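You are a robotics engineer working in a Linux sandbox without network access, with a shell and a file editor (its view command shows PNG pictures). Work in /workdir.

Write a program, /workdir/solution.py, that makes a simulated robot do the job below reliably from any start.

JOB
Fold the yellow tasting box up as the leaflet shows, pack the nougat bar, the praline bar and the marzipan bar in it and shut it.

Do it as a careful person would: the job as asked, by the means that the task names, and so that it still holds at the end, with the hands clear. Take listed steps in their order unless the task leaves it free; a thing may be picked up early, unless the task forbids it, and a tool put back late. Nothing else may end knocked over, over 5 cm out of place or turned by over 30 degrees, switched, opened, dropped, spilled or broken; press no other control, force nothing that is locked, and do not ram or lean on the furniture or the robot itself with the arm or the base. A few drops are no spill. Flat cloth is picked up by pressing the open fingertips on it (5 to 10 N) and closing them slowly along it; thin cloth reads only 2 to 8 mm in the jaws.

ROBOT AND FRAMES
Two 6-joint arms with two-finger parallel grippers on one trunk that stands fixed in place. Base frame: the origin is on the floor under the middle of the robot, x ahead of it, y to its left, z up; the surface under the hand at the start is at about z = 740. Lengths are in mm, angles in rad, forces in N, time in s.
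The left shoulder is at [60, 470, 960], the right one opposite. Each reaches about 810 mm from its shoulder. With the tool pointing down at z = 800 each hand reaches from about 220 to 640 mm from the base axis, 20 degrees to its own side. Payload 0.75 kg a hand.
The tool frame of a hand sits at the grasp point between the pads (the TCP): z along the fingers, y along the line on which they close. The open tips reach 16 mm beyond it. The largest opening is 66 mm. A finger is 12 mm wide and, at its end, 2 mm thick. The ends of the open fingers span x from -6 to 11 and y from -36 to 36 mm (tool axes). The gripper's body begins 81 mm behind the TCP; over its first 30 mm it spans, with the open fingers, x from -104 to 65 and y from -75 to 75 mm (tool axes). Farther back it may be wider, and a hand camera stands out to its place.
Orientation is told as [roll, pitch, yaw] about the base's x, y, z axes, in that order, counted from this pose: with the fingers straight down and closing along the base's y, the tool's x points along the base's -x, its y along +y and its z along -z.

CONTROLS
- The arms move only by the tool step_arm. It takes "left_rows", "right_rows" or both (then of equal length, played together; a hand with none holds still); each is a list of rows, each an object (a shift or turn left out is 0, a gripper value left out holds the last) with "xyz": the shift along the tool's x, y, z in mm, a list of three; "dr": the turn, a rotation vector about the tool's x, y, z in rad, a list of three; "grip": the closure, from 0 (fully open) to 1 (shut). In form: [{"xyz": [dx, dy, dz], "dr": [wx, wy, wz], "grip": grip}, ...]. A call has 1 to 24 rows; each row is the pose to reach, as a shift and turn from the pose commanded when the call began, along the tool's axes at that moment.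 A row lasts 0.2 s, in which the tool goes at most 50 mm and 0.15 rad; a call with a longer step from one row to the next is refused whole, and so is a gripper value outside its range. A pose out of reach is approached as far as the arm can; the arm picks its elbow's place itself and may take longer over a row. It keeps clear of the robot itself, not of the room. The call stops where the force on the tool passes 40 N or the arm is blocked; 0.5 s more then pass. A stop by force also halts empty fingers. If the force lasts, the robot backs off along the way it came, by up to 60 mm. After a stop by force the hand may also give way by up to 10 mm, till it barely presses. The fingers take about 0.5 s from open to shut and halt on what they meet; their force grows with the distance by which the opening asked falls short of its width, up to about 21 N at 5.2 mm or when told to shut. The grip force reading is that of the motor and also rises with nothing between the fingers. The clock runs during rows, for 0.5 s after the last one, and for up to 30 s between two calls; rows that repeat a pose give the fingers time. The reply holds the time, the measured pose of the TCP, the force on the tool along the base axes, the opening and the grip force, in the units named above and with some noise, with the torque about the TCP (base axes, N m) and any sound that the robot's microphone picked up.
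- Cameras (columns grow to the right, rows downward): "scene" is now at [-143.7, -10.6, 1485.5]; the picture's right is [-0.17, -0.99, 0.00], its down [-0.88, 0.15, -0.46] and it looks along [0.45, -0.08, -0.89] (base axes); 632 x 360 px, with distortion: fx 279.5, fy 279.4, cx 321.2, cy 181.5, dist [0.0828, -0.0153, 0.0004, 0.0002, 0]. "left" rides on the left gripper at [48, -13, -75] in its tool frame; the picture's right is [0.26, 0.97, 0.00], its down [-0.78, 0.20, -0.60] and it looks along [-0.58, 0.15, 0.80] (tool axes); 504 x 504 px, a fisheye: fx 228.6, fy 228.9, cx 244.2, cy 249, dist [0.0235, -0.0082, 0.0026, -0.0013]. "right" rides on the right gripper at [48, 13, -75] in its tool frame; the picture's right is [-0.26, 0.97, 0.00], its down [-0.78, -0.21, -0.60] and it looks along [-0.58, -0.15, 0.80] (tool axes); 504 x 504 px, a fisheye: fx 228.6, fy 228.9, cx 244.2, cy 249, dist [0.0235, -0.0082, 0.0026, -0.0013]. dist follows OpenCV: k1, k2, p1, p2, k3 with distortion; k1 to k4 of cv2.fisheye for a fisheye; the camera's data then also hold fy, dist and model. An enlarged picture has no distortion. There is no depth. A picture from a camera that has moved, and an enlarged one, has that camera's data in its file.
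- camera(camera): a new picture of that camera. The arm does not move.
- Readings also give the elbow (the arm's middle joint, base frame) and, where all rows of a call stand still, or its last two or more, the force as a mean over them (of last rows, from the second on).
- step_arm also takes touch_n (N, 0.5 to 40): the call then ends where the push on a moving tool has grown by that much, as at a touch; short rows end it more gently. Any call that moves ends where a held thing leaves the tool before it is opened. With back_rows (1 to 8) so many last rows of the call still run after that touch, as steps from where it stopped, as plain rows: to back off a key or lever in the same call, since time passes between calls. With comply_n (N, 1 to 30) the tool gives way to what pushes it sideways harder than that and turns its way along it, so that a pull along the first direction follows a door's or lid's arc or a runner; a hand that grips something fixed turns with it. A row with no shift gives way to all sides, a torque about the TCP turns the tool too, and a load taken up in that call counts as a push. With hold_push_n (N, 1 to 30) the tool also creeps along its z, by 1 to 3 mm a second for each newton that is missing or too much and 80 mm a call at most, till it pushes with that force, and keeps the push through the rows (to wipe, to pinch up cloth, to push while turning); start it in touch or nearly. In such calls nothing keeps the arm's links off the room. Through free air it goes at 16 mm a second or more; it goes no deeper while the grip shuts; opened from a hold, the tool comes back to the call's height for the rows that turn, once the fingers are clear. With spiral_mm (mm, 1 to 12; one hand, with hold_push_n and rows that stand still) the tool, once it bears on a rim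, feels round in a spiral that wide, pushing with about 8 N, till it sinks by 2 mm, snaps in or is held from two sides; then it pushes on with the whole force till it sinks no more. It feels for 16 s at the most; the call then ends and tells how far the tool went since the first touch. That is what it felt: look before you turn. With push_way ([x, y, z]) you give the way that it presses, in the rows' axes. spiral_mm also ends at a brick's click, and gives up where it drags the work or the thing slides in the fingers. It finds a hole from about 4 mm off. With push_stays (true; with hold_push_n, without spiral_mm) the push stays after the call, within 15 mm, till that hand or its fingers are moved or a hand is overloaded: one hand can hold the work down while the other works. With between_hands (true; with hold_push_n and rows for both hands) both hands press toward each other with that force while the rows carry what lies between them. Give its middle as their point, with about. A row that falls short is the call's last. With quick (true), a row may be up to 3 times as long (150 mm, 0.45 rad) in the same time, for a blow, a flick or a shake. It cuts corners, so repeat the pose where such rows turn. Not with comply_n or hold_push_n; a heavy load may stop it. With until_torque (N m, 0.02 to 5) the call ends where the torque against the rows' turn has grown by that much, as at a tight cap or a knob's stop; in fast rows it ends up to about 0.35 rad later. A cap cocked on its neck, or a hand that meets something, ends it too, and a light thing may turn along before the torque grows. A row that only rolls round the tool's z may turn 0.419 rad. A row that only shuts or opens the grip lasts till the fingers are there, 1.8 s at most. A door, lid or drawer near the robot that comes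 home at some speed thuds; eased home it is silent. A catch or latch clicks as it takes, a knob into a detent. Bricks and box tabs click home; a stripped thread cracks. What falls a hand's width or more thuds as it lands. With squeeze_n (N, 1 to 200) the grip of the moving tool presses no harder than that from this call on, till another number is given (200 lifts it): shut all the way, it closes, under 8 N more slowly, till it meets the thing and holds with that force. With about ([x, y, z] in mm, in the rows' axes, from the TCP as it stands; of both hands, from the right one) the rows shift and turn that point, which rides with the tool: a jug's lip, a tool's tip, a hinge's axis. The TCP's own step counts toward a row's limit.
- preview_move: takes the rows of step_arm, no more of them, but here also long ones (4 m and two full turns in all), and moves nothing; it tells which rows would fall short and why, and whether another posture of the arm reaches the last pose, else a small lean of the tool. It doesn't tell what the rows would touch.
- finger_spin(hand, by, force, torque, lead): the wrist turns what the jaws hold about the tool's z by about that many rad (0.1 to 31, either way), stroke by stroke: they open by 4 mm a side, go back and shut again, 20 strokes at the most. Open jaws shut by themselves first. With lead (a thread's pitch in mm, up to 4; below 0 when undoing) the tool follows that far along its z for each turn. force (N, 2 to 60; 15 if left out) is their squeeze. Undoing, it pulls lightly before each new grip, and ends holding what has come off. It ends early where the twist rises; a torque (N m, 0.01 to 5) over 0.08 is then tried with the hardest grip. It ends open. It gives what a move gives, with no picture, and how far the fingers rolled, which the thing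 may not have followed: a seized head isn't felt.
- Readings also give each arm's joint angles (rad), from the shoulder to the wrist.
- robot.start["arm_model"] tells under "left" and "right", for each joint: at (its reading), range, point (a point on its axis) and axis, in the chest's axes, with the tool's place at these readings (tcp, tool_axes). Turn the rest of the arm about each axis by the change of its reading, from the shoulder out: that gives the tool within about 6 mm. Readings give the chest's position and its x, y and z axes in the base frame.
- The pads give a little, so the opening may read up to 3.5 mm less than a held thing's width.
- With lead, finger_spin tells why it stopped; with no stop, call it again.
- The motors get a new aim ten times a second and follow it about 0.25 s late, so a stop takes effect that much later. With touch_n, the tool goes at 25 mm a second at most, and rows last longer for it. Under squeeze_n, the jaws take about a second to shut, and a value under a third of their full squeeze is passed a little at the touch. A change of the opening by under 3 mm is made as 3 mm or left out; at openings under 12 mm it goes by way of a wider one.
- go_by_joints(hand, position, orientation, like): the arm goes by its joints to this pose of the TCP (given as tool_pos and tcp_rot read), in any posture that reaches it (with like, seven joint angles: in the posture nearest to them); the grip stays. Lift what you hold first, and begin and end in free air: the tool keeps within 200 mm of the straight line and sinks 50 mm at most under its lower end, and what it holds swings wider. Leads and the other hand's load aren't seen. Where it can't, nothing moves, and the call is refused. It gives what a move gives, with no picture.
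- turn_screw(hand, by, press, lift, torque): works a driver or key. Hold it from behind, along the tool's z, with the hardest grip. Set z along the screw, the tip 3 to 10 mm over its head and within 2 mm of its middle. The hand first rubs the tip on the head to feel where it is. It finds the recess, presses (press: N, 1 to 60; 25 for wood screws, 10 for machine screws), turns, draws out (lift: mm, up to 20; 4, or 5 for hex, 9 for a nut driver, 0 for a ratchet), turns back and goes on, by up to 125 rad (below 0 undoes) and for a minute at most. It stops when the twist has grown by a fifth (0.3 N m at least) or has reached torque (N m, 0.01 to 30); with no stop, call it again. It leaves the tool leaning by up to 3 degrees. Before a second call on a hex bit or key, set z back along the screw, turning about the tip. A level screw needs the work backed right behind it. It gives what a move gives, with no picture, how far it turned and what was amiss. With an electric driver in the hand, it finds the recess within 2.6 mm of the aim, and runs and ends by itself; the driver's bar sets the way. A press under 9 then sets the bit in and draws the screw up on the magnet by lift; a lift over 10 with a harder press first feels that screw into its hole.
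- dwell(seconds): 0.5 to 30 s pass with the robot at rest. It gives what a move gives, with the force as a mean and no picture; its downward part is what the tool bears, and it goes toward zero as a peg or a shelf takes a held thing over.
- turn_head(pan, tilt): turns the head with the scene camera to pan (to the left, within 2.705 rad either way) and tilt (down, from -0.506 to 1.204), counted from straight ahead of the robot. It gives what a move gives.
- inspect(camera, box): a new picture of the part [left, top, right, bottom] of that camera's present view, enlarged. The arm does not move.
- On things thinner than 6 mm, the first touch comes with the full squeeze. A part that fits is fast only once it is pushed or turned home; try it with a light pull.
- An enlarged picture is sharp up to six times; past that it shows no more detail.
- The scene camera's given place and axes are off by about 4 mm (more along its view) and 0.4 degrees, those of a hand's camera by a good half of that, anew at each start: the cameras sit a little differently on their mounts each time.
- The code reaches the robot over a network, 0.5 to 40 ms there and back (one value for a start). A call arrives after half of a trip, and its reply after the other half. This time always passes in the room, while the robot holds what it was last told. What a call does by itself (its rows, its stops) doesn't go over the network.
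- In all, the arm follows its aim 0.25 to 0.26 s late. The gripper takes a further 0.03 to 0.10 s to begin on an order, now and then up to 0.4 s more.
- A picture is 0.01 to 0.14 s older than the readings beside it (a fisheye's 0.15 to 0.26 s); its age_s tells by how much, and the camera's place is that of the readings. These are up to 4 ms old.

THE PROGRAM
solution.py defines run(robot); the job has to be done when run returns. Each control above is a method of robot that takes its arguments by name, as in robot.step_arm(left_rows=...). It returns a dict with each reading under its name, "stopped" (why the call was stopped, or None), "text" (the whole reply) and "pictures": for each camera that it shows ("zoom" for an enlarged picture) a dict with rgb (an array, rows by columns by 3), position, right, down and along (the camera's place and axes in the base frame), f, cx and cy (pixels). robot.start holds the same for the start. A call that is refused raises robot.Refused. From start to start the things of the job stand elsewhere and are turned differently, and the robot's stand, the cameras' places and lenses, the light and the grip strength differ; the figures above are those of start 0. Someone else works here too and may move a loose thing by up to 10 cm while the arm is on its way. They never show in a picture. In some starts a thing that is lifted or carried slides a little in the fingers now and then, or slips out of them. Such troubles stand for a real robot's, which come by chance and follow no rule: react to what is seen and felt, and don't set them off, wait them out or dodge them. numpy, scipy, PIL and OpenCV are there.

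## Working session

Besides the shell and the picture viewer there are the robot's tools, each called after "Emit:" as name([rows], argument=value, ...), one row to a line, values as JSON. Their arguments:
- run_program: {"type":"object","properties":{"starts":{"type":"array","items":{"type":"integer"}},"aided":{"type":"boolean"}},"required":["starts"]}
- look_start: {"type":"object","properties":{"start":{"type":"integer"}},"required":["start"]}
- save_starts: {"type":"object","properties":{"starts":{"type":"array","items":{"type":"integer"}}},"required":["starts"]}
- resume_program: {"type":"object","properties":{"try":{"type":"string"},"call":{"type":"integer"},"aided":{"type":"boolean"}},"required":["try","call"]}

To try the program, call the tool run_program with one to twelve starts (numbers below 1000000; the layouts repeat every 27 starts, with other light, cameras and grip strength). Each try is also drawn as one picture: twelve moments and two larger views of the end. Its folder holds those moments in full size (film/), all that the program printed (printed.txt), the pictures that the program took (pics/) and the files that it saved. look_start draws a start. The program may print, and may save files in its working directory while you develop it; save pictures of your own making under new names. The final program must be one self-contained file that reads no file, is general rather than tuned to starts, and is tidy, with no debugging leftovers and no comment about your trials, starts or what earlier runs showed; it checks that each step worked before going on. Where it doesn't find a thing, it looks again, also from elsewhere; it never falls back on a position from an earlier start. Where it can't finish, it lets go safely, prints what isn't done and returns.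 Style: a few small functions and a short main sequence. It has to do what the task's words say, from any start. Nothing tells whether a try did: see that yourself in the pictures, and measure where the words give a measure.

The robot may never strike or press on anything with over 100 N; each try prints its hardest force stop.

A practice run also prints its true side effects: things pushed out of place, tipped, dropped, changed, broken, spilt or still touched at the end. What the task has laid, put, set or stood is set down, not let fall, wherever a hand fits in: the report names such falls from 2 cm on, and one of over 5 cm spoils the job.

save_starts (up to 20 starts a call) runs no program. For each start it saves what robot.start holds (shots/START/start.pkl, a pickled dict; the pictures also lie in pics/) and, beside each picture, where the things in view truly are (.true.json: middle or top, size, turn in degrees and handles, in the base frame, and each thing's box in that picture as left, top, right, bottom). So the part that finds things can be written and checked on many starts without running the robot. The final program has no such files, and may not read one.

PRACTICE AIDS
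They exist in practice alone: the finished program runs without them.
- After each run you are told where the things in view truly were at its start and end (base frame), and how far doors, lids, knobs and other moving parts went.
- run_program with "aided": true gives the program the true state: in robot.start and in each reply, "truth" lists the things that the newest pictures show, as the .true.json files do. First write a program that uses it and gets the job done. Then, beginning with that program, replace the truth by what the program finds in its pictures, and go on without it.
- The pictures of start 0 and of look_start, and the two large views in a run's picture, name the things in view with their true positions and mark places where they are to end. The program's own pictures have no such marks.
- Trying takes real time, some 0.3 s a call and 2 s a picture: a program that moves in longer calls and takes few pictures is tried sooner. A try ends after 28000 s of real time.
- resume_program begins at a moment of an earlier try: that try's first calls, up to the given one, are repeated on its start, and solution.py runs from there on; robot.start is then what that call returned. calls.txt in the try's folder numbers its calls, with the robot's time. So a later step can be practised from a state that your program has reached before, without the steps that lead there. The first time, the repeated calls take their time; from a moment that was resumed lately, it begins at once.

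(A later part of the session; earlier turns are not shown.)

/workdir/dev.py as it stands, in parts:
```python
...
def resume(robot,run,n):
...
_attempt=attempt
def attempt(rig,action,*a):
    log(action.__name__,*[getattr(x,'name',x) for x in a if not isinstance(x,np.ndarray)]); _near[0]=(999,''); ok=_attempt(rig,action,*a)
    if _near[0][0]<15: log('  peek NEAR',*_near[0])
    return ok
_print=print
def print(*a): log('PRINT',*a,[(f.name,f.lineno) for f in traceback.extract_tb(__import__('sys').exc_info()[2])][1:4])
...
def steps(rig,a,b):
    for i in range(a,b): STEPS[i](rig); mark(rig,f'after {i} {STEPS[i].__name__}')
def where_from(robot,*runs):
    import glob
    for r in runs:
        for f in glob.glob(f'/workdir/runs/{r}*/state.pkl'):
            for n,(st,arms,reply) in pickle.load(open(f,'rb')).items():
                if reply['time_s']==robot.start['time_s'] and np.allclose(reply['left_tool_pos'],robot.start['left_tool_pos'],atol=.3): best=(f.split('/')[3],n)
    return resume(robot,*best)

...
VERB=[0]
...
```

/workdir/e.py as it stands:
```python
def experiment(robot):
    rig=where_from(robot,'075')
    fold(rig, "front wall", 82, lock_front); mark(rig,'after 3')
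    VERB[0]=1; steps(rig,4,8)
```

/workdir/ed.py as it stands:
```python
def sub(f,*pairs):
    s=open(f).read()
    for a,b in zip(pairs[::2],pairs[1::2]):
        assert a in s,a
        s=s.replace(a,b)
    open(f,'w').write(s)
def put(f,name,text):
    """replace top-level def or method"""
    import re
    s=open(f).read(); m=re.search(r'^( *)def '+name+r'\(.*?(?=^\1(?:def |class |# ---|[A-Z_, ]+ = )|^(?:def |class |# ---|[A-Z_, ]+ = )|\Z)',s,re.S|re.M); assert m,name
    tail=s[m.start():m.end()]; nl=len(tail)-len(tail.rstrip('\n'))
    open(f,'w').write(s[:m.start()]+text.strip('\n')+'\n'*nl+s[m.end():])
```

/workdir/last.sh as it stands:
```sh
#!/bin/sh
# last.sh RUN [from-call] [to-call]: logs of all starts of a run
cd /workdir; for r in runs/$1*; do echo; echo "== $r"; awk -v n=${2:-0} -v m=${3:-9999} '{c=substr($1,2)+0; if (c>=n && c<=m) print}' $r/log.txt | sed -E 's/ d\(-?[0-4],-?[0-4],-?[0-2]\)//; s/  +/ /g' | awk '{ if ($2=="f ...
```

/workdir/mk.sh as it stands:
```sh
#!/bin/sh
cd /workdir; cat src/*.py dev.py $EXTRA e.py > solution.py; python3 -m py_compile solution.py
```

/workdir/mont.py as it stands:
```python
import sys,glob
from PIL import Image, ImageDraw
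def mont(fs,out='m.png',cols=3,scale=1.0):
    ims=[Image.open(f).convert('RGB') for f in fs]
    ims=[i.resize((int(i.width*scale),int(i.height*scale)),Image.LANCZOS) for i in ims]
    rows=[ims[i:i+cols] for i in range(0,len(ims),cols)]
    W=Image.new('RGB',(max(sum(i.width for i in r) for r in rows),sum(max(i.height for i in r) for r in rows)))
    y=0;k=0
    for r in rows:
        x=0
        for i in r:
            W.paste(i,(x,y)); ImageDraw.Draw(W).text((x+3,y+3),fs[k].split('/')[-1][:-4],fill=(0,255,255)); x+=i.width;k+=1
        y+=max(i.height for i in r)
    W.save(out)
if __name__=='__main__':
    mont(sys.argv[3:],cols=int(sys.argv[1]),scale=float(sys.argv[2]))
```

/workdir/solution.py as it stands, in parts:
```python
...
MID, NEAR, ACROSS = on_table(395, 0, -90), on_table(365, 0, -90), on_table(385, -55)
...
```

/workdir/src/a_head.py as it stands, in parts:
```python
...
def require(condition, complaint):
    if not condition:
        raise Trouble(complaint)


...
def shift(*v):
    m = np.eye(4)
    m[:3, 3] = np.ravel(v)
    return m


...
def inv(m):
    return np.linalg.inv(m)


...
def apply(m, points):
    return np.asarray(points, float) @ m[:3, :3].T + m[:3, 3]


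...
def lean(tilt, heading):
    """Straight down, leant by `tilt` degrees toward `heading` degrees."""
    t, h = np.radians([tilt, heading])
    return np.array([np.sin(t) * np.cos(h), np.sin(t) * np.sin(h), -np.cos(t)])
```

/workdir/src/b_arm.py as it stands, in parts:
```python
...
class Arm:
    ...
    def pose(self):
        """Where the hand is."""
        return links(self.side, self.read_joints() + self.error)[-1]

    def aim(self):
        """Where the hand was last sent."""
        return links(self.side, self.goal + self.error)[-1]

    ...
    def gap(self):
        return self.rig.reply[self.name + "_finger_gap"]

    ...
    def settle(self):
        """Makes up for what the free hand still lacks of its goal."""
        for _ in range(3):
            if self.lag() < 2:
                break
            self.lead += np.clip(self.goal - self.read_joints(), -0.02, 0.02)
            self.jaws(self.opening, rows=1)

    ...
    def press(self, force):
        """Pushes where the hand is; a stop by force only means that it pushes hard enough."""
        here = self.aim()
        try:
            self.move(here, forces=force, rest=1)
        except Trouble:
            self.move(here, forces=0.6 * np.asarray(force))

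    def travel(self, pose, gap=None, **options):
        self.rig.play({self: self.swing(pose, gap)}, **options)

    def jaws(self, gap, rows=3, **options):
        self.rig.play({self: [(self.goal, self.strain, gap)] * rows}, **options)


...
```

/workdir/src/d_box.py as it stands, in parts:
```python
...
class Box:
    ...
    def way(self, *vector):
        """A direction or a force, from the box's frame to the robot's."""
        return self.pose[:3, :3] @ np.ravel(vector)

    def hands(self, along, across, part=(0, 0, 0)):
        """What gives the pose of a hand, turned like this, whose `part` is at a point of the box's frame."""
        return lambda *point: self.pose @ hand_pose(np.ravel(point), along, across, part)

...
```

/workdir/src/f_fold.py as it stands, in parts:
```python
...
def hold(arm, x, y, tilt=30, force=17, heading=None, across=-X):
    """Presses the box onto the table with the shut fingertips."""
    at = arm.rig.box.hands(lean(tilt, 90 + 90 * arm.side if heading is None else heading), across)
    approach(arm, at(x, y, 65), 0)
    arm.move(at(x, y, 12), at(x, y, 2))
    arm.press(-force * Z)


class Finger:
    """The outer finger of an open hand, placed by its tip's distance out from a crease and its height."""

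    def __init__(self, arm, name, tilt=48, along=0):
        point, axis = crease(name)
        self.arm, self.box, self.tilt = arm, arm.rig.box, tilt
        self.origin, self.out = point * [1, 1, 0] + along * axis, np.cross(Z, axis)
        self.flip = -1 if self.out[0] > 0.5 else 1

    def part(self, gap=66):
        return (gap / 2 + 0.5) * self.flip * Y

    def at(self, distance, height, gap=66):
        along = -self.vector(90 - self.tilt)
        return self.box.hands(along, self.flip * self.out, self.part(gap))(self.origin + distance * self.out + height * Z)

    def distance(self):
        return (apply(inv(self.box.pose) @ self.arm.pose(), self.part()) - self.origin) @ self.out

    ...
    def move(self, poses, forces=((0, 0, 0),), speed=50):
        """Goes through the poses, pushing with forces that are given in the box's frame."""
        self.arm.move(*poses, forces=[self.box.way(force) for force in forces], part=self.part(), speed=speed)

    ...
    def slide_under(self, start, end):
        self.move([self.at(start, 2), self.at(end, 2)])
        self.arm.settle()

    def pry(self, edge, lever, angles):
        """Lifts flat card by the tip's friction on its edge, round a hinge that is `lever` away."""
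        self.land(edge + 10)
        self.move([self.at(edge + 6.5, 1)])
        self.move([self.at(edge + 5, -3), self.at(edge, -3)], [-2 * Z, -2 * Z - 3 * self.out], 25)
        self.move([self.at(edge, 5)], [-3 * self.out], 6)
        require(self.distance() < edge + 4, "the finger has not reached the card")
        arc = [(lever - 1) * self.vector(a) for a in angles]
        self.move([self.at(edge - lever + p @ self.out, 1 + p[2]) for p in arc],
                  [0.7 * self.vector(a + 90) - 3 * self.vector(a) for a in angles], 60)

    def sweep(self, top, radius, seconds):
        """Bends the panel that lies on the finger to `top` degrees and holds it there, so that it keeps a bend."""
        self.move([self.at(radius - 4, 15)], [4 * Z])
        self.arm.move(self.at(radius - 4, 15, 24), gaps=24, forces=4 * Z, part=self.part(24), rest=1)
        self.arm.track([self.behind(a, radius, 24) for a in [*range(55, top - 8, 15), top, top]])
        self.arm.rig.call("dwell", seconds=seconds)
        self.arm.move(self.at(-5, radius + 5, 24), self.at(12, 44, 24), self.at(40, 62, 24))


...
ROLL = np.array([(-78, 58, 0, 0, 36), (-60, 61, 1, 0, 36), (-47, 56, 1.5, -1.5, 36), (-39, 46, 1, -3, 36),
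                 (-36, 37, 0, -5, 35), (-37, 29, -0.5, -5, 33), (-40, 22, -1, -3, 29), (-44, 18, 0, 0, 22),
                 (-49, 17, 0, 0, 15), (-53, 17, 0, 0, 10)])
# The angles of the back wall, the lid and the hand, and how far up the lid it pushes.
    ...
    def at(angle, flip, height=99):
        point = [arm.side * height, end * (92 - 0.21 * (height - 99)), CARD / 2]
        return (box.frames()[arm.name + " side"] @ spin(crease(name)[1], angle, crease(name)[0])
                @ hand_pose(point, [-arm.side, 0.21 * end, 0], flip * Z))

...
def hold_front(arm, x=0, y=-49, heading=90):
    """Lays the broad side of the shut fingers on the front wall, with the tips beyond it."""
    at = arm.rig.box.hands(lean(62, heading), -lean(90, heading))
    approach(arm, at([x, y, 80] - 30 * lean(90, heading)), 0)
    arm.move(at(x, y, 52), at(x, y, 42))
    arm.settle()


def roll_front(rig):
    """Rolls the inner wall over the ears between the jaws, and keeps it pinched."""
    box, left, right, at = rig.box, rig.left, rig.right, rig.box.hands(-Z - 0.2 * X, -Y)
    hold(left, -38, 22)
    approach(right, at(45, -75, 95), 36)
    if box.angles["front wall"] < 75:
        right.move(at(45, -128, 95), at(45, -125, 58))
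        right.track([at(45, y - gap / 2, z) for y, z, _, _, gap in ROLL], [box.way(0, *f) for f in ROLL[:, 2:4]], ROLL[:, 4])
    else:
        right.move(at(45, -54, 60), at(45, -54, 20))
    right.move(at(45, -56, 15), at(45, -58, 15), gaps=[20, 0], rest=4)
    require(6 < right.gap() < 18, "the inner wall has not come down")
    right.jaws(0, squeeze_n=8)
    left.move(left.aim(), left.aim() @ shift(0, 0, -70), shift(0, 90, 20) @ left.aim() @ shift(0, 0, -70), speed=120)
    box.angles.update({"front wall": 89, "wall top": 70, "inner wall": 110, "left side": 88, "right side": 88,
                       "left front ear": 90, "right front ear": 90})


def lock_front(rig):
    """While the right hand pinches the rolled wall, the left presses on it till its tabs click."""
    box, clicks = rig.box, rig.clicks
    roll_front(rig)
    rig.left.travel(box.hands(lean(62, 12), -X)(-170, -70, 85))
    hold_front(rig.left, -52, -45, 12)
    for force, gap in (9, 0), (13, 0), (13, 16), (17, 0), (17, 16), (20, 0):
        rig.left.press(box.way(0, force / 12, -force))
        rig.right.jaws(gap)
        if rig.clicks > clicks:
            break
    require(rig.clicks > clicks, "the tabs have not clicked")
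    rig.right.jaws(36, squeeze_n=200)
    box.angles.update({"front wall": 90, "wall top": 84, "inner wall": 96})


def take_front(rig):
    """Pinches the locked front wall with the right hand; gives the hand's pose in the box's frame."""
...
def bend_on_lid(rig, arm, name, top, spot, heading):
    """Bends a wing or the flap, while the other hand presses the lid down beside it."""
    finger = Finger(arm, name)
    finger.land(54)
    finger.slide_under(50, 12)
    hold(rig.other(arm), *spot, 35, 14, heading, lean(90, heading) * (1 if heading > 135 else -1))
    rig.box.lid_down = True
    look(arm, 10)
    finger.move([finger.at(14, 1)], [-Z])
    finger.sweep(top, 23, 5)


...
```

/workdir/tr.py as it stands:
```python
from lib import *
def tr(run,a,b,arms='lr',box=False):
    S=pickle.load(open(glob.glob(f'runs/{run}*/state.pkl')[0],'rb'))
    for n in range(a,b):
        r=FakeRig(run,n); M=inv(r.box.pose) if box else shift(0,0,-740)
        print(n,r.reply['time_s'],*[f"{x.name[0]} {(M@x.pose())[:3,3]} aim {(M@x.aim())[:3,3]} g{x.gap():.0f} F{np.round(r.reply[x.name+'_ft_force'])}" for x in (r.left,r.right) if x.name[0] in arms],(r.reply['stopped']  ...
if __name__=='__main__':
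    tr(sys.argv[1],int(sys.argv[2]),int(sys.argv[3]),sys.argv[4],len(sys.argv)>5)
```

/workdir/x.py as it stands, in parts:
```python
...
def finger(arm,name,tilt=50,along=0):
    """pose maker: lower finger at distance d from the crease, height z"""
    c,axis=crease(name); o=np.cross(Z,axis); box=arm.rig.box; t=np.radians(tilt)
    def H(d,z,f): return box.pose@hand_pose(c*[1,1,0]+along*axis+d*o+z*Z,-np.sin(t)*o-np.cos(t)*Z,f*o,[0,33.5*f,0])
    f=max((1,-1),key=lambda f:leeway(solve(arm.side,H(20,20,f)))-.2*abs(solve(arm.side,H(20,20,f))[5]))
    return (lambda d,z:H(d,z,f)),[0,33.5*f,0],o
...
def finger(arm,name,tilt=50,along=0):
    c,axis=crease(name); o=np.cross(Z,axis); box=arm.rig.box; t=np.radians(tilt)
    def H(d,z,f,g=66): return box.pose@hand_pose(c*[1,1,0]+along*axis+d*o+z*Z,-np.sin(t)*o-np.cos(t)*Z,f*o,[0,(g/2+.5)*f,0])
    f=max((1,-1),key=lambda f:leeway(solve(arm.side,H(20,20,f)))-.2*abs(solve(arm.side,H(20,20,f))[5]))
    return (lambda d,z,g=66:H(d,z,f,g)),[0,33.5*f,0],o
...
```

```bash
cd /workdir && python3 tr.py 077 294 327 lr b | cut -c1-200 | awk '{ if (NR<15) print $1, substr($0,index($0," r [")); else if (NR%2==0) print }'; ls runs/077*/v*.jpg | head -4; python3 mont.py 2 1.4 $(ls runs/077*/v*.jpg | sed -n 2,3p)
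```

```text
294  r [  47.3 -123.2   57.8] aim [  45. -125.   58.] g36 F[1. 2. 3.] 
295  r [ 48.6 -96.8  56.5] aim [ 45. -96.  58.] g36 F[-8. -9.  2.] 
296  r [ 49.4 -72.8  59.9] aim [ 45. -78.  61.] g36 F[-10. -11.   3.] 
297  r [ 49.1 -60.5  54.2] aim [ 45. -65.  56.] g36 F[-10. -12.   3.] 
298  r [ 47.8 -53.3  47.6] aim [ 45. -57.  46.] g36 F[ -8. -12.   9.] 
299  r [ 46.6 -52.7  39. ] aim [ 45.  -53.5  37. ] g36 F[ -8. -17.  13.] 
300  r [ 41.8 -54.6  30.9] aim [ 45.  -53.5  29. ] g34 F[5. 1. 9.] 
301  r [ 40.7 -57.9  22.2] aim [ 45.  -54.5  22. ] g29 F[6. 1. 9.] 
302  r [ 40.6 -55.2  21.7] aim [ 45. -55.  18.] g23 F[ 0. -1.  2.] 
303  r [ 40.8 -55.2  21. ] aim [ 45.  -56.5  17. ] g16 F[ 7. 10. 11.] 
304  r [ 40.7 -55.5  21.1] aim [ 45. -58.  17.] g16 F[11. 15.  7.] 
305  r [ 44.9 -56.4  18.8] aim [ 45. -58.  15.] g13 F[ 3.  5. -0.] 
306  r [ 44.9 -56.6  18.7] aim [ 45. -58.  15.] g14 F[ 7. 11.  0.] 
307  r [ 46.  -57.3  18.7] aim [ 45. -58.  15.] g13 F[ 5.  6. -0.] 
309 475.1 l [-79.  -49.4  81.5] aim [-81.3 -51.2  80. ] g0 F[-5.  6.  4.] r [ 46.  -57.2  18.8] aim [ 45. -58.  15.] g13 F[ 4.  5. -1.] 
311 476.6 l [-50.4 -43.6  45.1] aim [-52. -45.  42.] g0 F[-6.  9. 11.] r [ 47.  -55.7  18.8] aim [ 45.1 -57.9  15. ] g13 F[4. 4. 0.] 
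313 478.0 l [-49.7 -43.4  45.2] aim [-52. -45.  42.] g0 F[-1.  2. 10.] r [ 47.2 -55.4  18.8] aim [ 45.1 -57.9  15. ] g13 F[ 4.  5. -0.] 
315 479.8 l [-50.4 -43.6  44.9] aim [-52. -45.  42.] g0 F[ 1. -6. 17.] r [ 46.8 -55.4  18.9] aim [ 45.1 -57.9  15. ] g13 F[ 4.  5. -0.] 
317 481.9 l [-50.9 -43.7  44.8] aim [-52. -45.  42.] g0 F[ 0. -8. 22.] r [ 46.5 -55.7  18.9] aim [ 45.1 -57.9  15. ] g13 F[5. 5. 0.] 
319 483.9 l [-50.9 -43.7  44.8] aim [-52. -45.  42.] g0 F[ 0. -6. 23.] r [ 46.4 -55.8  18.9] aim [ 45.1 -57.9  15. ] g13 F[4. 6. 0.] 
321 486.0 l [-51.4 -43.7  44.8] aim [-52. -45.  42.] g0 F[  2. -10.  27.] r [ 46.3 -55.9  19. ] aim [ 45.1 -57.9  15. ] g16 F[ 6.  7. -3.] 
323 488.7 l [-51.6 -43.7  44.7] aim [-52. -45.  42.] g0 F[ 2. -8. 28.] r [ 46.3 -55.9  19. ] aim [ 45.1 -57.9  15. ] g14 F[ 6.  7. -0.] 
325 490.8 l [-52.2 -44.2  44.6] aim [-52. -45.  42.] g0 F[ -1. -12.  32.] r [ 46.2 -55.9  19.1] aim [ 45.1 -57.9  15. ] g17 F[ 5.  8. -3.] 
runs/077_start4/v289.jpg
runs/077_start4/v293.jpg
runs/077_start4/v310.jpg
runs/077_start4/v336.jpg
```

View /workdir/m.png

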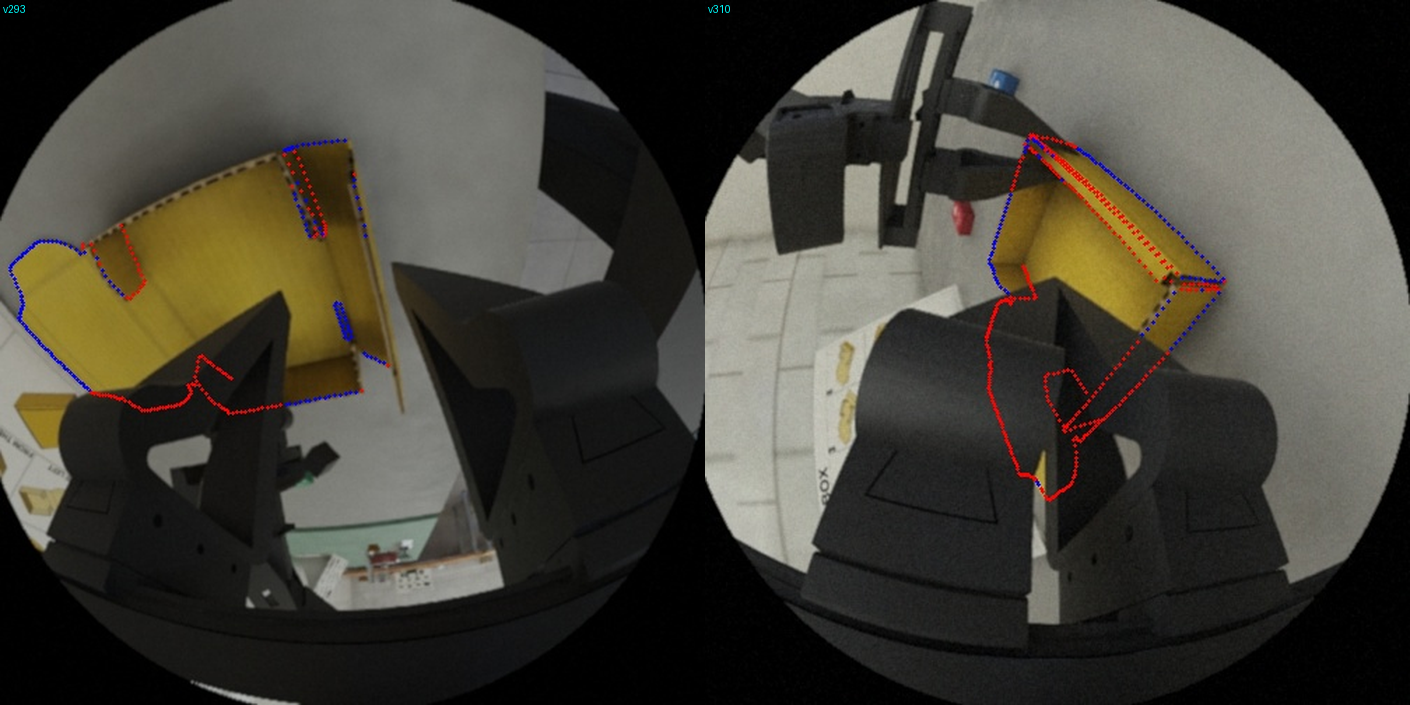

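```bash
cd /workdir && cat > t.py <<'E'
from ed import *
f='src/f_fold.py'
sub(f,'''(-40, 22, -1, -3, 29), (-44, 18, 0, 0, 22),
                 (-49, 17, 0, 0, 15), (-53, 17, 0, 0, 10)])''','''(-38, 21, -0.5, -4, 30), (-38, 12, 0, -3, 29)])''',
'''        right.move(at(45, -54, 60), at(45, -54, 20))
    right.move(at(45, -56, 15), at(45, -58, 15), gaps=[20, 0], rest=4)
    require(6 < right.gap() < 18, "the inner wall has not come down")
    right.jaws(0, squeeze_n=8)
    left.move(left.aim(), left.aim() @ shift(0, 0, -70), shift(0, 90, 20) @ left.aim() @ shift(0, 0, -70), speed=120)
''','''        right.move(at(45, -54, 60), at(45, -54, 12))
    for _ in range(3):
        right.move(at(45, -54, 9), at(45, -57, 9), gaps=[22, 0], rest=6)
        if right.gap() < 10.5:
            break
    require(6 < right.gap() < 18, "the inner wall has not come down")
''','''    box, left, right, at = rig.box, rig.left, rig.right, rig.box.hands(-Z - 0.2 * X, -Y)
    hold(left,''','''    box, right, at = rig.box, rig.right, rig.box.hands(-Z - 0.2 * X, -Y)
    hold(rig.left,''')
put(f,'lock_front','''
def lock_front(rig):
    """While the right hand pinches the rolled wall, the left presses on it till its tabs click."""
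    box, left, clicks = rig.box, rig.left, rig.clicks
    roll_front(rig)
    left.move(left.aim(), left.aim() @ shift(-70 * Z), shift(0, 90, 20) @ left.aim() @ shift(-70 * Z), speed=120)
    left.travel(box.hands(lean(62, 12), -X)(-170, -70, 85))
    hold_front(left, -52, -45, 12)
    for force, squeeze in (10, 8), (14, 8), (2, 200), (14, 200), (18, 4):
        rig.right.jaws(0, squeeze_n=squeeze)
        left.press(box.way(0, force / 12, -force))
        if rig.clicks > clicks:
            break
    require(rig.clicks > clicks, "the tabs have not clicked")
    rig.right.jaws(36, squeeze_n=200)
    box.angles.update({"front wall": 90, "wall top": 84, "inner wall": 96})
''')
sub('dev.py',"def attempt(rig,action,*a):\n","FAILS=[2]\ndef attempt(rig,action,*a):\n    assert FAILS[0]>0,'too many failures'\n","    return ok\n","    FAILS[0]-=not ok\n    return ok\n")
E
python3 t.py; sed -i 's/rig=where_from/FAILS[0]=1; rig=where_from/' e.py; ./mk.sh
```

```text
(no output)
```

Emit:
resume_program(try="075_start4", call=287, aided=true)

```text
start 4: the program ran to its end; ended at 698 s after 177 calls; force stops 1, the hardest at 40 N; side effects: none; picture: runs/078_start4/film.png
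truly, at the start (base frame, mm): yellow tasting box middle [478.0, -55.0, 741.0], turned 7.0 degrees; nougat bar middle [370.0, -277.0, 750.0], turned 1.0 degrees; yellow tasting box inside top [478.0, -53.0, 743.0], turned 7.0 degrees; praline bar middle [570.0, -272.0, 750.0], turned -176.0 degrees; marzipan bar middle [487.0, 314.0, 750.0], turned -165.0 degrees; yellow tasting box left lid wing middle [369.0, 91.0, 741.0], turned to 0.0 degrees (shut 90.0, open 0.0); yellow tasting box left back ear middle [369.0, 12.0, 741.0], turned to 0.0 degrees (shut 90.0, open 0.0); yellow tasting box inner wall middle [493.0, -178.0, 741.0], turned to 0.0 degrees (shut 90.0, open 0.0); yellow tasting box lid middle [459.0, 99.0, 741.0], turned to -0.0 degrees (shut 90.0, open 0.0); yellow tasting box lid flap middle [450.0, 169.0, 741.0], turned to 0.0 degrees (shut 90.0, open 0.0); yellow tasting box wall top middle [490.0, -156.0, 741.0], turned to -0.0 degrees (shut 90.0, open 0.0); yellow tasting box left front ear middle [389.0, -147.0, 741.0], turned to 0.0 degrees (shut 90.0, open 0.0); yellow tasting box front wall middle [488.0, -135.0, 741.0], turned to -0.0 degrees (shut 90.0, open 0.0); yellow tasting box back wall middle [468.0, 25.0, 741.0], turned to -0.0 degrees (shut 90.0, open 0.0); yellow tasting box left side middle [378.0, -67.0, 741.0], turned to 0.0 degrees (shut 90.0, open 0.0); yellow tasting box right lid wing middle [548.0, 113.0, 741.0], turned to 0.0 degrees (shut 90.0, open 0.0)
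truly, at the end (base frame, mm): yellow tasting box middle [384.0, -57.0, 742.0], turned 0.0 degrees; nougat bar middle [370.0, -277.0, 750.0], turned 1.0 degrees; yellow tasting box inside top [384.0, -55.0, 743.0], turned 0.0 degrees; praline bar middle [570.0, -272.0, 750.0], turned -176.0 degrees; marzipan bar middle [487.0, 314.0, 750.0], turned -165.0 degrees; yellow tasting box lid flap middle [382.0, 162.0, 789.0], turned to 0.1 degrees (shut 90.0, open 0.0); yellow tasting box wall top middle [384.0, -116.0, 779.0], turned to 82.1 degrees (shut 90.0, open 0.0); yellow tasting box left front ear middle [325.0, -116.0, 760.0], turned to 89.4 degrees (shut 90.0, open 0.0); yellow tasting box front wall middle [384.0, -119.0, 760.0], turned to 89.2 degrees (shut 90.0, open 0.0); yellow tasting box inner wall middle [384.0, -112.0, 761.0], turned to 96.7 degrees (shut 90.0, open 0.0); yellow tasting box left lid wing middle [306.0, 92.0, 782.0], turned to 90.2 degrees (shut 90.0, open 0.0); yellow tasting box right front ear middle [444.0, -115.0, 760.0], turned to 89.4 degrees (shut 90.0, open 0.0); yellow tasting box lid middle [382.0, 94.0, 769.0], turned to -0.4 degrees (shut 90.0, open 0.0); yellow tasting box right lid wing middle [460.0, 93.0, 782.0], turned to 87.5 degrees (shut 90.0, open 0.0); yellow tasting box left side middle [302.0, -58.0, 760.0], turned to 88.5 degrees (shut 90.0, open 0.0); yellow tasting box right side middle [466.0, -56.0, 760.0], turned to 88.5 degrees (shut 90.0, open 0.0)
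truly, parts that move: yellow tasting box left lid wing turns from 90 (shut) to 0 (open) degrees: 0 at the start, 0 to 153.2 on the way, 90.2 at the end; yellow tasting box left back ear turns from 90 (shut) to 0 (open) degrees: 0 at the start, 0 to 84.4 on the way, 83.6 at the end; yellow tasting box inner wall turns from 90 (shut) to 0 (open) degrees: 0 at the start, 0 to 109 on the way, 96.7 at the end; yellow tasting box lid turns from 90 (shut) to 0 (open) degrees: -0 at the start, -0.4 to 7.6 on the way, -0.4 at the end; yellow tasting box lid flap turns from 90 (shut) to 0 (open) degrees: 0 at the start, 0 to 0.1 on the way, 0.1 at the end; yellow tasting box wall top turns from 90 (shut) to 0 (open) degrees: -0 at the start, -0 to 95.9 on the way, 82.1 at the end; yellow tasting box left front ear turns from 90 (shut) to 0 (open) degrees: 0 at the start, 0 to 100.7 on the way, 89.4 at the end; yellow tasting box front wall turns from 90 (shut) to 0 (open) degrees: -0 at the start, -0 to 90.1 on the way, 89.2 at the end
```

```bash
cd /workdir && W=620 ./last.sh 078
```

```text
== runs/078_start4

#287 lock_front | look l [0,0,0] 0.04 428,8,-85 LBE=84 LS=82 LFE=86 FW=44 RBE=84 WT=50 RS=82 RFE=83 | held (-38, 22) [-37,21,6] | look r [0,-1,0] 0.11 428,11,-85 | look l [0,-4,4] 0.06 428,13,-85 RFE=90 IW=109 FW=90 WT=71 RS=88 LFE=90 LS=88
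#313 TXT heard: click, click | survey 0.02 428,13,-85
#317 MARK after 3 t 485.6 real 57
#317 slide_tray | look r [0,1,0] 0.04 428,13,-85 WT=86 IW=93 | survey 0.01 367,2,-90
#329 start_back | look r [0,0,0] 0.03 367,2,-90 | look l [0,2,-5] 0.02 369,2,-90 IW=97 (13,3)/(10,2) | look r [0,0,-6] 0.03 367,-2,-90 tilt4 WT=83 | held (10, 10) [17,12,-4] | survey 0.02 366,-8,-91
#353 bend_on_lid left left lid wing 150 (30, 156) 180 | look l [1,2,0] 0.02 366,-8,-91 BW=20 (13,3)/(12,2) | look r [1,3,10] 0.02 366,-8,-91 | held (30, 156) [33,159,5] | look l [2,0,0] 0.03 368,-16,-90 tilt18 d(-1,6,-1) LLW=22/0 (16,3)/(14,1) (18,6)/(19,15) | peek 367,-17,-90 tilt18 d(0,7,-1) LLW=47/0 | survey 0.02 364,-17,-90
#382 bend_on_lid left left lid wing 150 (30, 156) 180 | look l [0,0,1] 0.04 364,-17,-90 LLW=38 (18,4)/(12,2) | look r [0,0,0] 0.02 364,-17,-90 | held (30, 156) [32,158,5] | look l [0,-1,-1] 0.03 366,-19,-90 tilt17 d(-1,5,-1) (10,3)/(14,1) (13,15)/(19,15) | peek 366,-19,-90 tilt17 d(-1,5,-1) LLW=153/38 | survey 0.02 363,-19,-90
#411 bend_on_lid right right lid wing 150 (20, 156) 30 | look r [0,2,0] 0.02 363,-19,-90 LLW=90/97 (20,4)/(12,2) | look l [-2,-4,5] 0.03 363,-19,-90 | held (20, 156) [21,158,7] | look r [-1,-2,-2] 0.04 364,-16,-91 tilt17 RLW=27/-0 (13,2)/(14,1) (18,8)/(19,15) | peek 364,-15,-91 tilt17 RLW=150/-0 | peek NEAR 8 finger-finger 420 | survey 0.02 361,-15,-91 RLW=88
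#440 MARK after 4 fold_wings t 655.7 real 255
#440 slide_tray | look r [2,-4,-1] 0.05 361,-15,-91 d(0,5,-0) | survey 0.02 384,-57,0
#451 bend_on_lid left lid flap 95 (0, 162) 90 | look l [-2,2,-3] 0.08 384,-57,0
#455 PRINT bend_on_lid: a move fell short: stopped in row 6 (left hand): the force on the tool passed its limit at 40 N (the readings are from after the stop); the commanded pose is now the measured one [('bend_on_lid', 1075), ('slide_under', 851), ('_fmove', 1509)] | survey 0.02 384,-57,0 flap=0/9
#464 EXC [('experiment', 1540), ('steps', 1491), ('fold_back', 1354), ('fold', 1288), ('attempt', 1476)] AssertionError('too many failures')
```

```bash
cd /workdir
python3 tr.py 078 451 457 l b; python3 tr.py 078 362 378 l b | cut -c1-120;  python3 tr.py 078 335 348 lr b | cut -c1-200; ls runs/078*/v4[45]*.jpg runs/078*/v36*.jpg; grep -n "flap" runs/059*/solution.py | tail -12 | cut -c1-260;  python3 mont.py 3 1 runs/078*/v454.jpg runs/078*/v36*.jpg
```

```text
451 682.0 l [-78.9 456.1 239.4] aim [-76.7 456.  240. ] g0 F[ 9. -3.  0.] 
452 684.8 l [  0.1 244.6  80.6] aim [  0.  246.2  79.9] g66 F[-7.  4.  4.] 
453 686.1 l [  1.9 241.1  38.5] aim [ -0.  243.2  37.9] g66 F[-7.  3.  5.] 
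454 686.1 l [  0.6 243.9  35.1] aim [ -1.3 246.   34.6] g66 F[-7.  3.  5.] 
455 687.7 l [  4.  227.3  28.3] aim [ -0.  201.2  26.9] g66 F[-0. -3.  1.] stopped in row 6 (left hand): 
456 688.4 l [  4.  227.5  28.2] aim [  4.  227.3  28.3] g66 F[ 1. -4. -0.] 
362 559.3 l [-67.  158.   27.5] aim [-66.4 155.7  26.9] g65 F[15. -2.  5.] 
363 560.9 l [-67.1 158.2  27.4] aim [-66.4 155.7  26.9] g65 F[16. -3.  4.] 
364 562.0 l [-66.9 158.2  27.4] aim [-66.4 155.7  26.9] g65 F[14. -3.  3.] 
365 562.0 l [-70.4 159.9  27.5] aim [-69.9 157.4  27. ] g65 F[14. -3.  3.] 
366 562.8 l [-70.5 160.7  27.2] aim [-67.6 156.   25.9] g65 F[ 9. -1.  9.] 
367 564.0 l [-71.8 156.9  31.1] aim [-72.6 156.   39.9] g66 F[ 16.  -9. -15.] 
368 565.1 l [-81.  157.3  26.6] aim [-86.6 156.   24.3] g25 F[2. 1. 0.] 
369 566.0 l [-83.2 156.1  21.7] aim [-82.1 156.   28.8] g24 F[-10.   7.   4.] 
370 566.7 l [-81.1 154.2  22.4] aim [-76.9 156.   31.9] g25 F[ 1.  1. -9.] 
371 567.4 l [-76.5 154.3  26.2] aim [-71.1 156.   33.6] g25 F[-1.  5. -9.] 
372 568.1 l [-66.2 158.9  36.6] aim [-65.1 156.   33.7] g25 F[-8. 11.  2.] 
373 568.9 l [-51.  155.1  43.7] aim [-59.3 156.   32.3] g24 F[-13.   8.   4.] 
374 569.6 l [-50.9 154.7  34.2] aim [-54.  156.   29.4] g24 F[-12.   8.   4.] 
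375 570.3 l [-48.3 157.3  24.6] aim [-48.5 156.   23.6] g24 F[-9.  8.  5.] 
376 571.0 l [-48.6 156.3  22.8] aim [-48.5 156.   23.6] g24 F[-2.  2.  1.] 
377 576.5 l [-48.5 156.2  22.6] aim [-48.5 156.   23.6] g24 F[-1.  2.  1.] 
335 520.2 l [-108.5  154.7   37.2] aim [-110.6  156.    37.9] g66 F[-10.   6.   5.] r [  2.9 -57.6  12.9] aim [ -0. -58.  17.] g9 F[1. 0. 4.] 
336 520.2 l [-112.4  154.4   32.1] aim [-114.5  155.7   32.8] g66 F[-10.   6.   5.] r [  1.4 -57.8  12.9] aim [ -1.5 -58.3  17. ] g9 F[1. 0. 4.] 
337 521.2 l [-112.4  154.4   32. ] aim [-114.5  155.7   32.8] g66 F[-10.   5.   6.] r [  1.9 -59.4  13.6] aim [ -1.5 -61.3  17.6] g9 F[ 7. 15. -5.] 
338 523.1 l [-66.7 162.   27.6] aim [-63.6 156.   26.9] g66 F[-9.  8.  5.] r [  2.3 -59.4  13.6] aim [ -1.5 -61.3  17.6] g9 F[ 6. 15. -5.] 
339 523.8 l [-65.4 162.1  27.4] aim [-63.6 156.   26.9] g65 F[7. 5. 9.] r [  2.3 -59.5  13.6] aim [ -1.5 -61.3  17.6] g9 F[ 6. 15. -5.] 
340 524.6 l [-65.3 160.5  27.5] aim [-63.6 156.   26.9] g65 F[18. -2.  4.] r [  2.3 -59.4  13.6] aim [ -1.5 -61.3  17.6] g9 F[ 7. 14. -5.] 
341 525.3 l [-64.4 158.   27.3] aim [-63.6 156.   26.9] g65 F[12.  2.  5.] r [  2.3 -59.5  13.6] aim [ -1.5 -61.3  17.6] g9 F[ 7. 14. -5.] 
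342 526.2 l [-63.8 156.7  27.2] aim [-63.6 156.   26.9] g65 F[12.  1.  4.] r [  3.1 -57.2  14.1] aim [ -1.5 -58.3  17. ] g9 F[ -6. -14.   3.] 
343 527.5 l [-62.2 154.5  27.2] aim [-63.6 156.   26.9] g65 F[10.  1.  5.] r [  3. -57.  14.] aim [ -1.5 -58.3  17. ] g30 F[ -6. -12.   3.] 
344 528.9 l [-61.7 154.   27.2] aim [-63.6 156.   26.9] g65 F[9. 2. 5.] r [  3.6 -56.7  73. ] aim [ -1.5 -58.3  80. ] g30 F[ 0. -1. -6.] 
345 532.8 l [-60.8 153.4  27.2] aim [-63.6 156.   26.9] g65 F[9. 0. 4.] r [12.4 10.9 61.2] aim [10. 10. 65.] g0 F[ 8. 10. -5.] 
346 532.8 l [-59.7 154.5  27.2] aim [-62.4 157.1  26.9] g65 F[9. 0. 4.] r [10.7 10.3 54.8] aim [ 8.3  9.5 58.6] g0 F[ 8. 10. -5.] 
347 534.2 l [-59.4 154.2  27.2] aim [-62.4 157.1  26.9] g65 F[10. -0.  4.] r [11.7 12.5  1. ] aim [10. 10.  2.] g0 F[-5. -5.  5.] 
runs/078_start4/v362.jpg
runs/078_start4/v365.jpg
runs/078_start4/v440.jpg
runs/078_start4/v442.jpg
runs/078_start4/v451.jpg
runs/078_start4/v454.jpg
394:    "lid flap": ("lid", [(60.5, 242), (-60.5, 242), (-72.5, 211.6), (72.5, 211.6)]),
589:def short(n): return {'right side':'RS','left side':'LS','lid':'lid','lid flap':'flap'}.get(n) or ''.join(w[0] for w in n.split()).upper()
711:def squeeze_flap(arm):
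717:    p,g=H(65,30,x=130,wide=20); arm.move(p,gaps=g,rest=1); look(arm,8,6); Lf=rig.box.frames()['lid']; a0=rig.box.angles['lid flap']
746:def squeeze_flap(arm):
842:    sweep(L,'lid flap',95); back_off(R); box.lid_down=False; rise(R,100); hold_top(R,14,-53)
```

View /workdir/m.png

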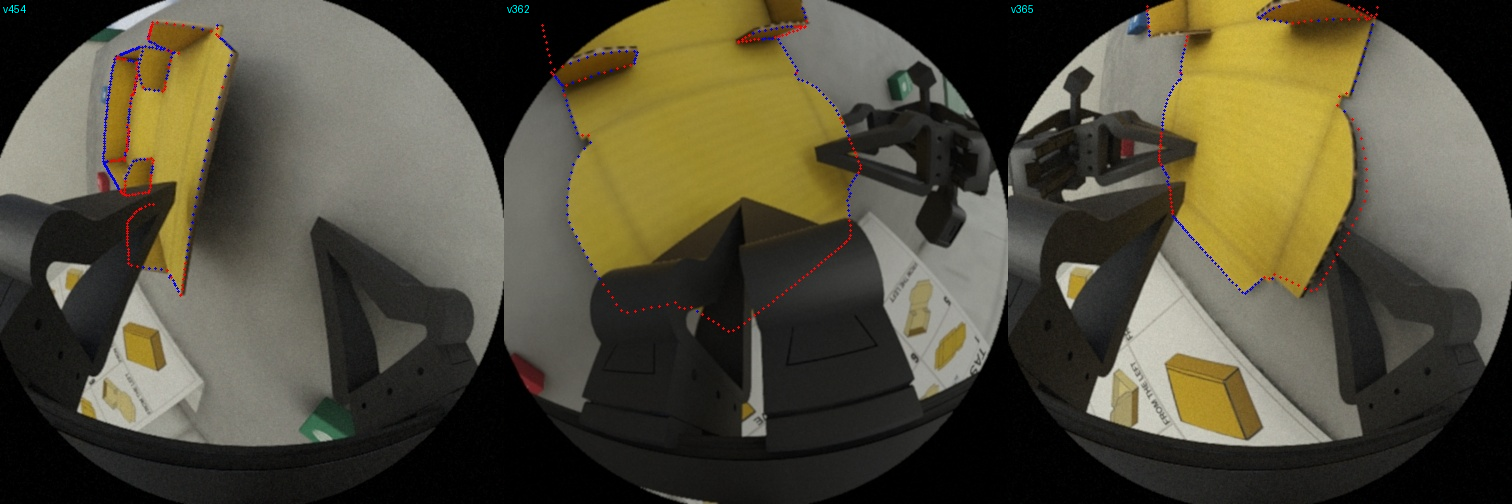

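```bash
cd /workdir && cat > t.py <<'E'
from ed import *
f='src/f_fold.py'
put(f,'distance','''
    def place(self):
        """The tip's distance and height as they are."""
        tip = apply(inv(self.box.pose) @ self.arm.pose(), self.part()) - self.origin
        return tip @ self.out, tip[2]
''')
sub(f,"self.distance() <","self.place()[0] <",
'''        self.move([self.at(radius - 4, 15)], [4 * Z])
''','''        for force in 4, 7, 10, 13:
            self.move([self.at(radius - 4, 15)], [force * Z])
            if self.place()[1] > 11:
                break
''','''    finger.slide_under(50, 12)
''','''    finger.move([finger.at(12, 13), finger.at(12, 4)])
    arm.settle()
''')
E
python3 t.py; cat > e.py <<'E'
def experiment(robot):
    VERB[0]=1; rig=where_from(robot,'078'); steps(rig,5,8)
E
./mk.sh
```

```text
(no output)
```

Emit:
resume_program(try="078_start4", call=451, aided=true)

```text
start 4: the program ran to its end; ended at 681 s after 0 calls; force stops 0; side effects: none; picture: runs/079_start4/film.png
truly, at the start (base frame, mm): yellow tasting box middle [478.0, -55.0, 741.0], turned 7.0 degrees; nougat bar middle [370.0, -277.0, 750.0], turned 1.0 degrees; yellow tasting box inside top [478.0, -53.0, 743.0], turned 7.0 degrees; praline bar middle [570.0, -272.0, 750.0], turned -176.0 degrees; marzipan bar middle [487.0, 314.0, 750.0], turned -165.0 degrees; yellow tasting box left lid wing middle [369.0, 91.0, 741.0], turned to 0.0 degrees (shut 90.0, open 0.0); yellow tasting box left back ear middle [369.0, 12.0, 741.0], turned to 0.0 degrees (shut 90.0, open 0.0); yellow tasting box inner wall middle [493.0, -178.0, 741.0], turned to 0.0 degrees (shut 90.0, open 0.0); yellow tasting box lid middle [459.0, 99.0, 741.0], turned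 to -0.0 degrees (shut 90.0, open 0.0); yellow tasting box lid flap middle [450.0, 169.0, 741.0], turned to 0.0 degrees (shut 90.0, open 0.0); yellow tasting box wall top middle [490.0, -156.0, 741.0], turned to -0.0 degrees (shut 90.0, open 0.0); yellow tasting box left front ear middle [389.0, -147.0, 741.0], turned to 0.0 degrees (shut 90.0, open 0.0); yellow tasting box front wall middle [488.0, -135.0, 741.0], turned to -0.0 degrees (shut 90.0, open 0.0); yellow tasting box back wall middle [468.0, 25.0, 741.0], turned to -0.0 degrees (shut 90.0, open 0.0); yellow tasting box left side middle [378.0, -67.0, 741.0], turned to 0.0 degrees (shut 90.0, open 0.0); yellow tasting box right lid wing middle [548.0, 113.0, 741.0], turned to 0.0 degrees (shut 90.0, open 0.0)
truly, at the end (base frame, mm): yellow tasting box middle [384.0, -57.0, 742.0], turned 1.0 degrees; nougat bar middle [370.0, -277.0, 750.0], turned 1.0 degrees; yellow tasting box inside top [384.0, -55.0, 743.0], turned 1.0 degrees; praline bar middle [570.0, -272.0, 750.0], turned -176.0 degrees; marzipan bar middle [487.0, 314.0, 750.0], turned -165.0 degrees; yellow tasting box lid flap middle [381.0, 161.0, 792.0], turned to 0.1 degrees (shut 90.0, open 0.0); yellow tasting box wall top middle [385.0, -115.0, 779.0], turned to 83.2 degrees (shut 90.0, open 0.0); yellow tasting box left front ear middle [326.0, -116.0, 760.0], turned to 89.4 degrees (shut 90.0, open 0.0); yellow tasting box front wall middle [385.0, -119.0, 760.0], turned to 89.2 degrees (shut 90.0, open 0.0); yellow tasting box left lid wing middle [305.0, 91.0, 784.0], turned to 93.1 degrees (shut 90.0, open 0.0); yellow tasting box inner wall middle [385.0, -111.0, 761.0], turned to 95.6 degrees (shut 90.0, open 0.0); yellow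 tasting box lid middle [382.0, 94.0, 770.0], turned to -0.4 degrees (shut 90.0, open 0.0); yellow tasting box right front ear middle [444.0, -114.0, 760.0], turned to 89.4 degrees (shut 90.0, open 0.0); yellow tasting box right lid wing middle [460.0, 93.0, 784.0], turned to 85.2 degrees (shut 90.0, open 0.0); yellow tasting box left side middle [302.0, -58.0, 760.0], turned to 88.5 degrees (shut 90.0, open 0.0); yellow tasting box right side middle [466.0, -56.0, 760.0], turned to 88.5 degrees (shut 90.0, open 0.0)
truly, parts that move: yellow tasting box left lid wing turns from 90 (shut) to 0 (open) degrees: 0 at the start, 0 to 158.6 on the way, 93.1 at the end; yellow tasting box left back ear turns from 90 (shut) to 0 (open) degrees: 0 at the start, 0 to 84.8 on the way, 83.6 at the end; yellow tasting box inner wall turns from 90 (shut) to 0 (open) degrees: 0 at the start, 0 to 109 on the way, 95.6 at the end; yellow tasting box lid turns from 90 (shut) to 0 (open) degrees: -0 at the start, -0.4 to 7.6 on the way, -0.4 at the end; yellow tasting box lid flap turns from 90 (shut) to 0 (open) degrees: 0 at the start, 0 to 0.1 on the way, 0.1 at the end; yellow tasting box wall top turns from 90 (shut) to 0 (open) degrees: -0 at the start, -0 to 95.9 on the way, 83.2 at the end; yellow tasting box left front ear turns from 90 (shut) to 0 (open) degrees: 0 at the start, 0 to 100.7 on the way, 89.4 at the end; yellow tasting box front wall turns from 90 (shut) to 0 (open) degrees: -0 at the start, -0 to 89.9 on the way, 89.2 at the end
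```

```bash
cd /workdir && W=620 ./last.sh 079
```

```text
== runs/079_start4

#0 EXC [('experiment', 1544), ('where_from', 1504)] UnboundLocalError("cannot access local variable 'best' where it is not associated with a value")
```

```bash
cd /workdir; cat > e.py <<'E'
def experiment(robot):
    VERB[0]=1; rig=resume(robot,'078',451); steps(rig,5,8)
E
./mk.sh
```

```text
(no output)
```

Emit:
resume_program(try="078_start4", call=451, aided=true)

```text
start 4: the program ran to its end; ended at 789 s after 65 calls; force stops 0; side effects: none; picture: runs/080_start4/film.png
truly, at the start (base frame, mm): yellow tasting box middle [478.0, -55.0, 741.0], turned 7.0 degrees; nougat bar middle [370.0, -277.0, 750.0], turned 1.0 degrees; yellow tasting box inside top [478.0, -53.0, 743.0], turned 7.0 degrees; praline bar middle [570.0, -272.0, 750.0], turned -176.0 degrees; marzipan bar middle [487.0, 314.0, 750.0], turned -165.0 degrees; yellow tasting box left lid wing middle [369.0, 91.0, 741.0], turned to 0.0 degrees (shut 90.0, open 0.0); yellow tasting box left back ear middle [369.0, 12.0, 741.0], turned to 0.0 degrees (shut 90.0, open 0.0); yellow tasting box inner wall middle [493.0, -178.0, 741.0], turned to 0.0 degrees (shut 90.0, open 0.0); yellow tasting box lid middle [459.0, 99.0, 741.0], turned to -0.0 degrees (shut 90.0, open 0.0); yellow tasting box lid flap middle [450.0, 169.0, 741.0], turned to 0.0 degrees (shut 90.0, open 0.0); yellow tasting box wall top middle [490.0, -156.0, 741.0], turned to -0.0 degrees (shut 90.0, open 0.0); yellow tasting box left front ear middle [389.0, -147.0, 741.0], turned to 0.0 degrees (shut 90.0, open 0.0); yellow tasting box front wall middle [488.0, -135.0, 741.0], turned to -0.0 degrees (shut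 90.0, open 0.0); yellow tasting box back wall middle [468.0, 25.0, 741.0], turned to -0.0 degrees (shut 90.0, open 0.0); yellow tasting box left side middle [378.0, -67.0, 741.0], turned to 0.0 degrees (shut 90.0, open 0.0); yellow tasting box right lid wing middle [548.0, 113.0, 741.0], turned to 0.0 degrees (shut 90.0, open 0.0)
truly, at the end (base frame, mm): yellow tasting box middle [379.0, -62.0, 742.0], turned 3.0 degrees; nougat bar middle [370.0, -277.0, 750.0], turned 1.0 degrees; yellow tasting box inside top [379.0, -61.0, 743.0], turned 3.0 degrees; praline bar middle [570.0, -272.0, 750.0], turned -176.0 degrees; marzipan bar middle [487.0, 314.0, 750.0], turned -165.0 degrees; yellow tasting box lid flap middle [368.0, 148.0, 801.0], turned to 44.8 degrees (shut 90.0, open 0.0); yellow tasting box wall top middle [382.0, -121.0, 778.0], turned to 93.4 degrees (shut 90.0, open 0.0); yellow tasting box front wall middle [382.0, -124.0, 760.0], turned to 89.2 degrees (shut 90.0, open 0.0); yellow tasting box inner wall middle [381.0, -117.0, 760.0], turned to 85.5 degrees (shut 90.0, open 0.0); yellow tasting box left lid wing middle [295.0, 82.0, 784.0], turned to 93.1 degrees (shut 90.0, open 0.0); yellow tasting box lid middle [371.0, 88.0, 770.0], turned to -0.1 degrees (shut 90.0, open 0.0); yellow tasting box right lid wing middle [449.0, 90.0, 784.0], turned to 85.2 degrees (shut 90.0, open 0.0); yellow tasting box left side middle [297.0, -67.0, 760.0], turned to 89.6 degrees (shut 90.0, open 0.0); yellow tasting box right side middle [460.0, -58.0, 760.0], turned to 89.6 degrees (shut 90.0, open 0.0)
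truly, parts that move: yellow tasting box left lid wing turns from 90 (shut) to 0 (open) degrees: 0 at the start, 0 to 93.1 on the way, 93.1 at the end; yellow tasting box left back ear turns from 90 (shut) to 0 (open) degrees: 0 at the start, 0 to 83.6 on the way, 83.6 at the end; yellow tasting box inner wall turns from 90 (shut) to 0 (open) degrees: 0 at the start, 0 to 95.6 on the way, 85.5 at the end; yellow tasting box lid turns from 90 (shut) to 0 (open) degrees: -0 at the start, -0.4 to 3.4 on the way, -0.1 at the end; yellow tasting box lid flap turns from 90 (shut) to 0 (open) degrees: 0 at the start, 0 to 68.3 on the way, 44.8 at the end; yellow tasting box wall top turns from 90 (shut) to 0 (open) degrees: -0 at the start, -0 to 94.8 on the way, 93.4 at the end; yellow tasting box left front ear turns from 90 (shut) to 0 (open) degrees: 0 at the start, 0 to 89.4 on the way, 89.4 at the end; yellow tasting box front wall turns from 90 (shut) to 0 (open) degrees: -0 at the start, -0 to 89.3 on the way, 89.2 at the end
```

```bash
cd /workdir && W=620 ./last.sh 080
```

```text
== runs/080_start4

#451 bend_on_lid left lid flap 95 (0, 162) 90 | look l [-1,2,-3] 0.09 384,-57,1 RLW=85 LLW=93 BW=18 RBE=83 LBE=84 RS=88 LS=88 IW=96 WT=83 (10,4)/(12,4) | look r [-1,1,3] 0.02 384,-57,1 | held (0, 162) [3,160,5] | look l [-2,1,-1] 0.04 386,-57,2 tilt18 d(0,-8,1) flap=25/-0 (19,2)/(14,1) (20,9)/(19,15) (19,11)/(19,15) (16,15)/(19,15) | peek 386,-58,2 tilt18 d(0,-7,1) flap=45/-0 | peek NEAR 7 finger-finger 459 | survey 0.02 386,-61,2 LFE=89 FW=89
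#479 raise_back | look r [-3,-1,-4] 0.03 386,-61,2 | look l [0,0,0] 0.29 381,-62,2 d(6,4,-1) WT=92/82 IW=87/96 RLW=85/79
#488 PRINT raise_back: the box is not as it was [('raise_back', 1104), ('look', 1473), ('look', 695)] | survey 0.02 381,-62,3 WT=93/82 IW=86/96 RLW=85/79
#498 raise_back | look r [0,0,0] 0.03 381,-62,3 WT=93/82 IW=86/96 RLW=85/79 | look l [0,0,0] 0.28 379,-62,3 WT=94/82 IW=86/96 RLW=85/79
#506 PRINT raise_back: the box is not as it was [('raise_back', 1104), ('look', 1473), ('look', 695)] | survey 0.02 379,-62,3 WT=93/82 IW=86/96 RLW=85/78
#516 EXC [('experiment', 1544), ('steps', 1497), ('fold_back', 1361), ('fold', 1294), ('attempt', 1482)] AssertionError('too many failures')
```

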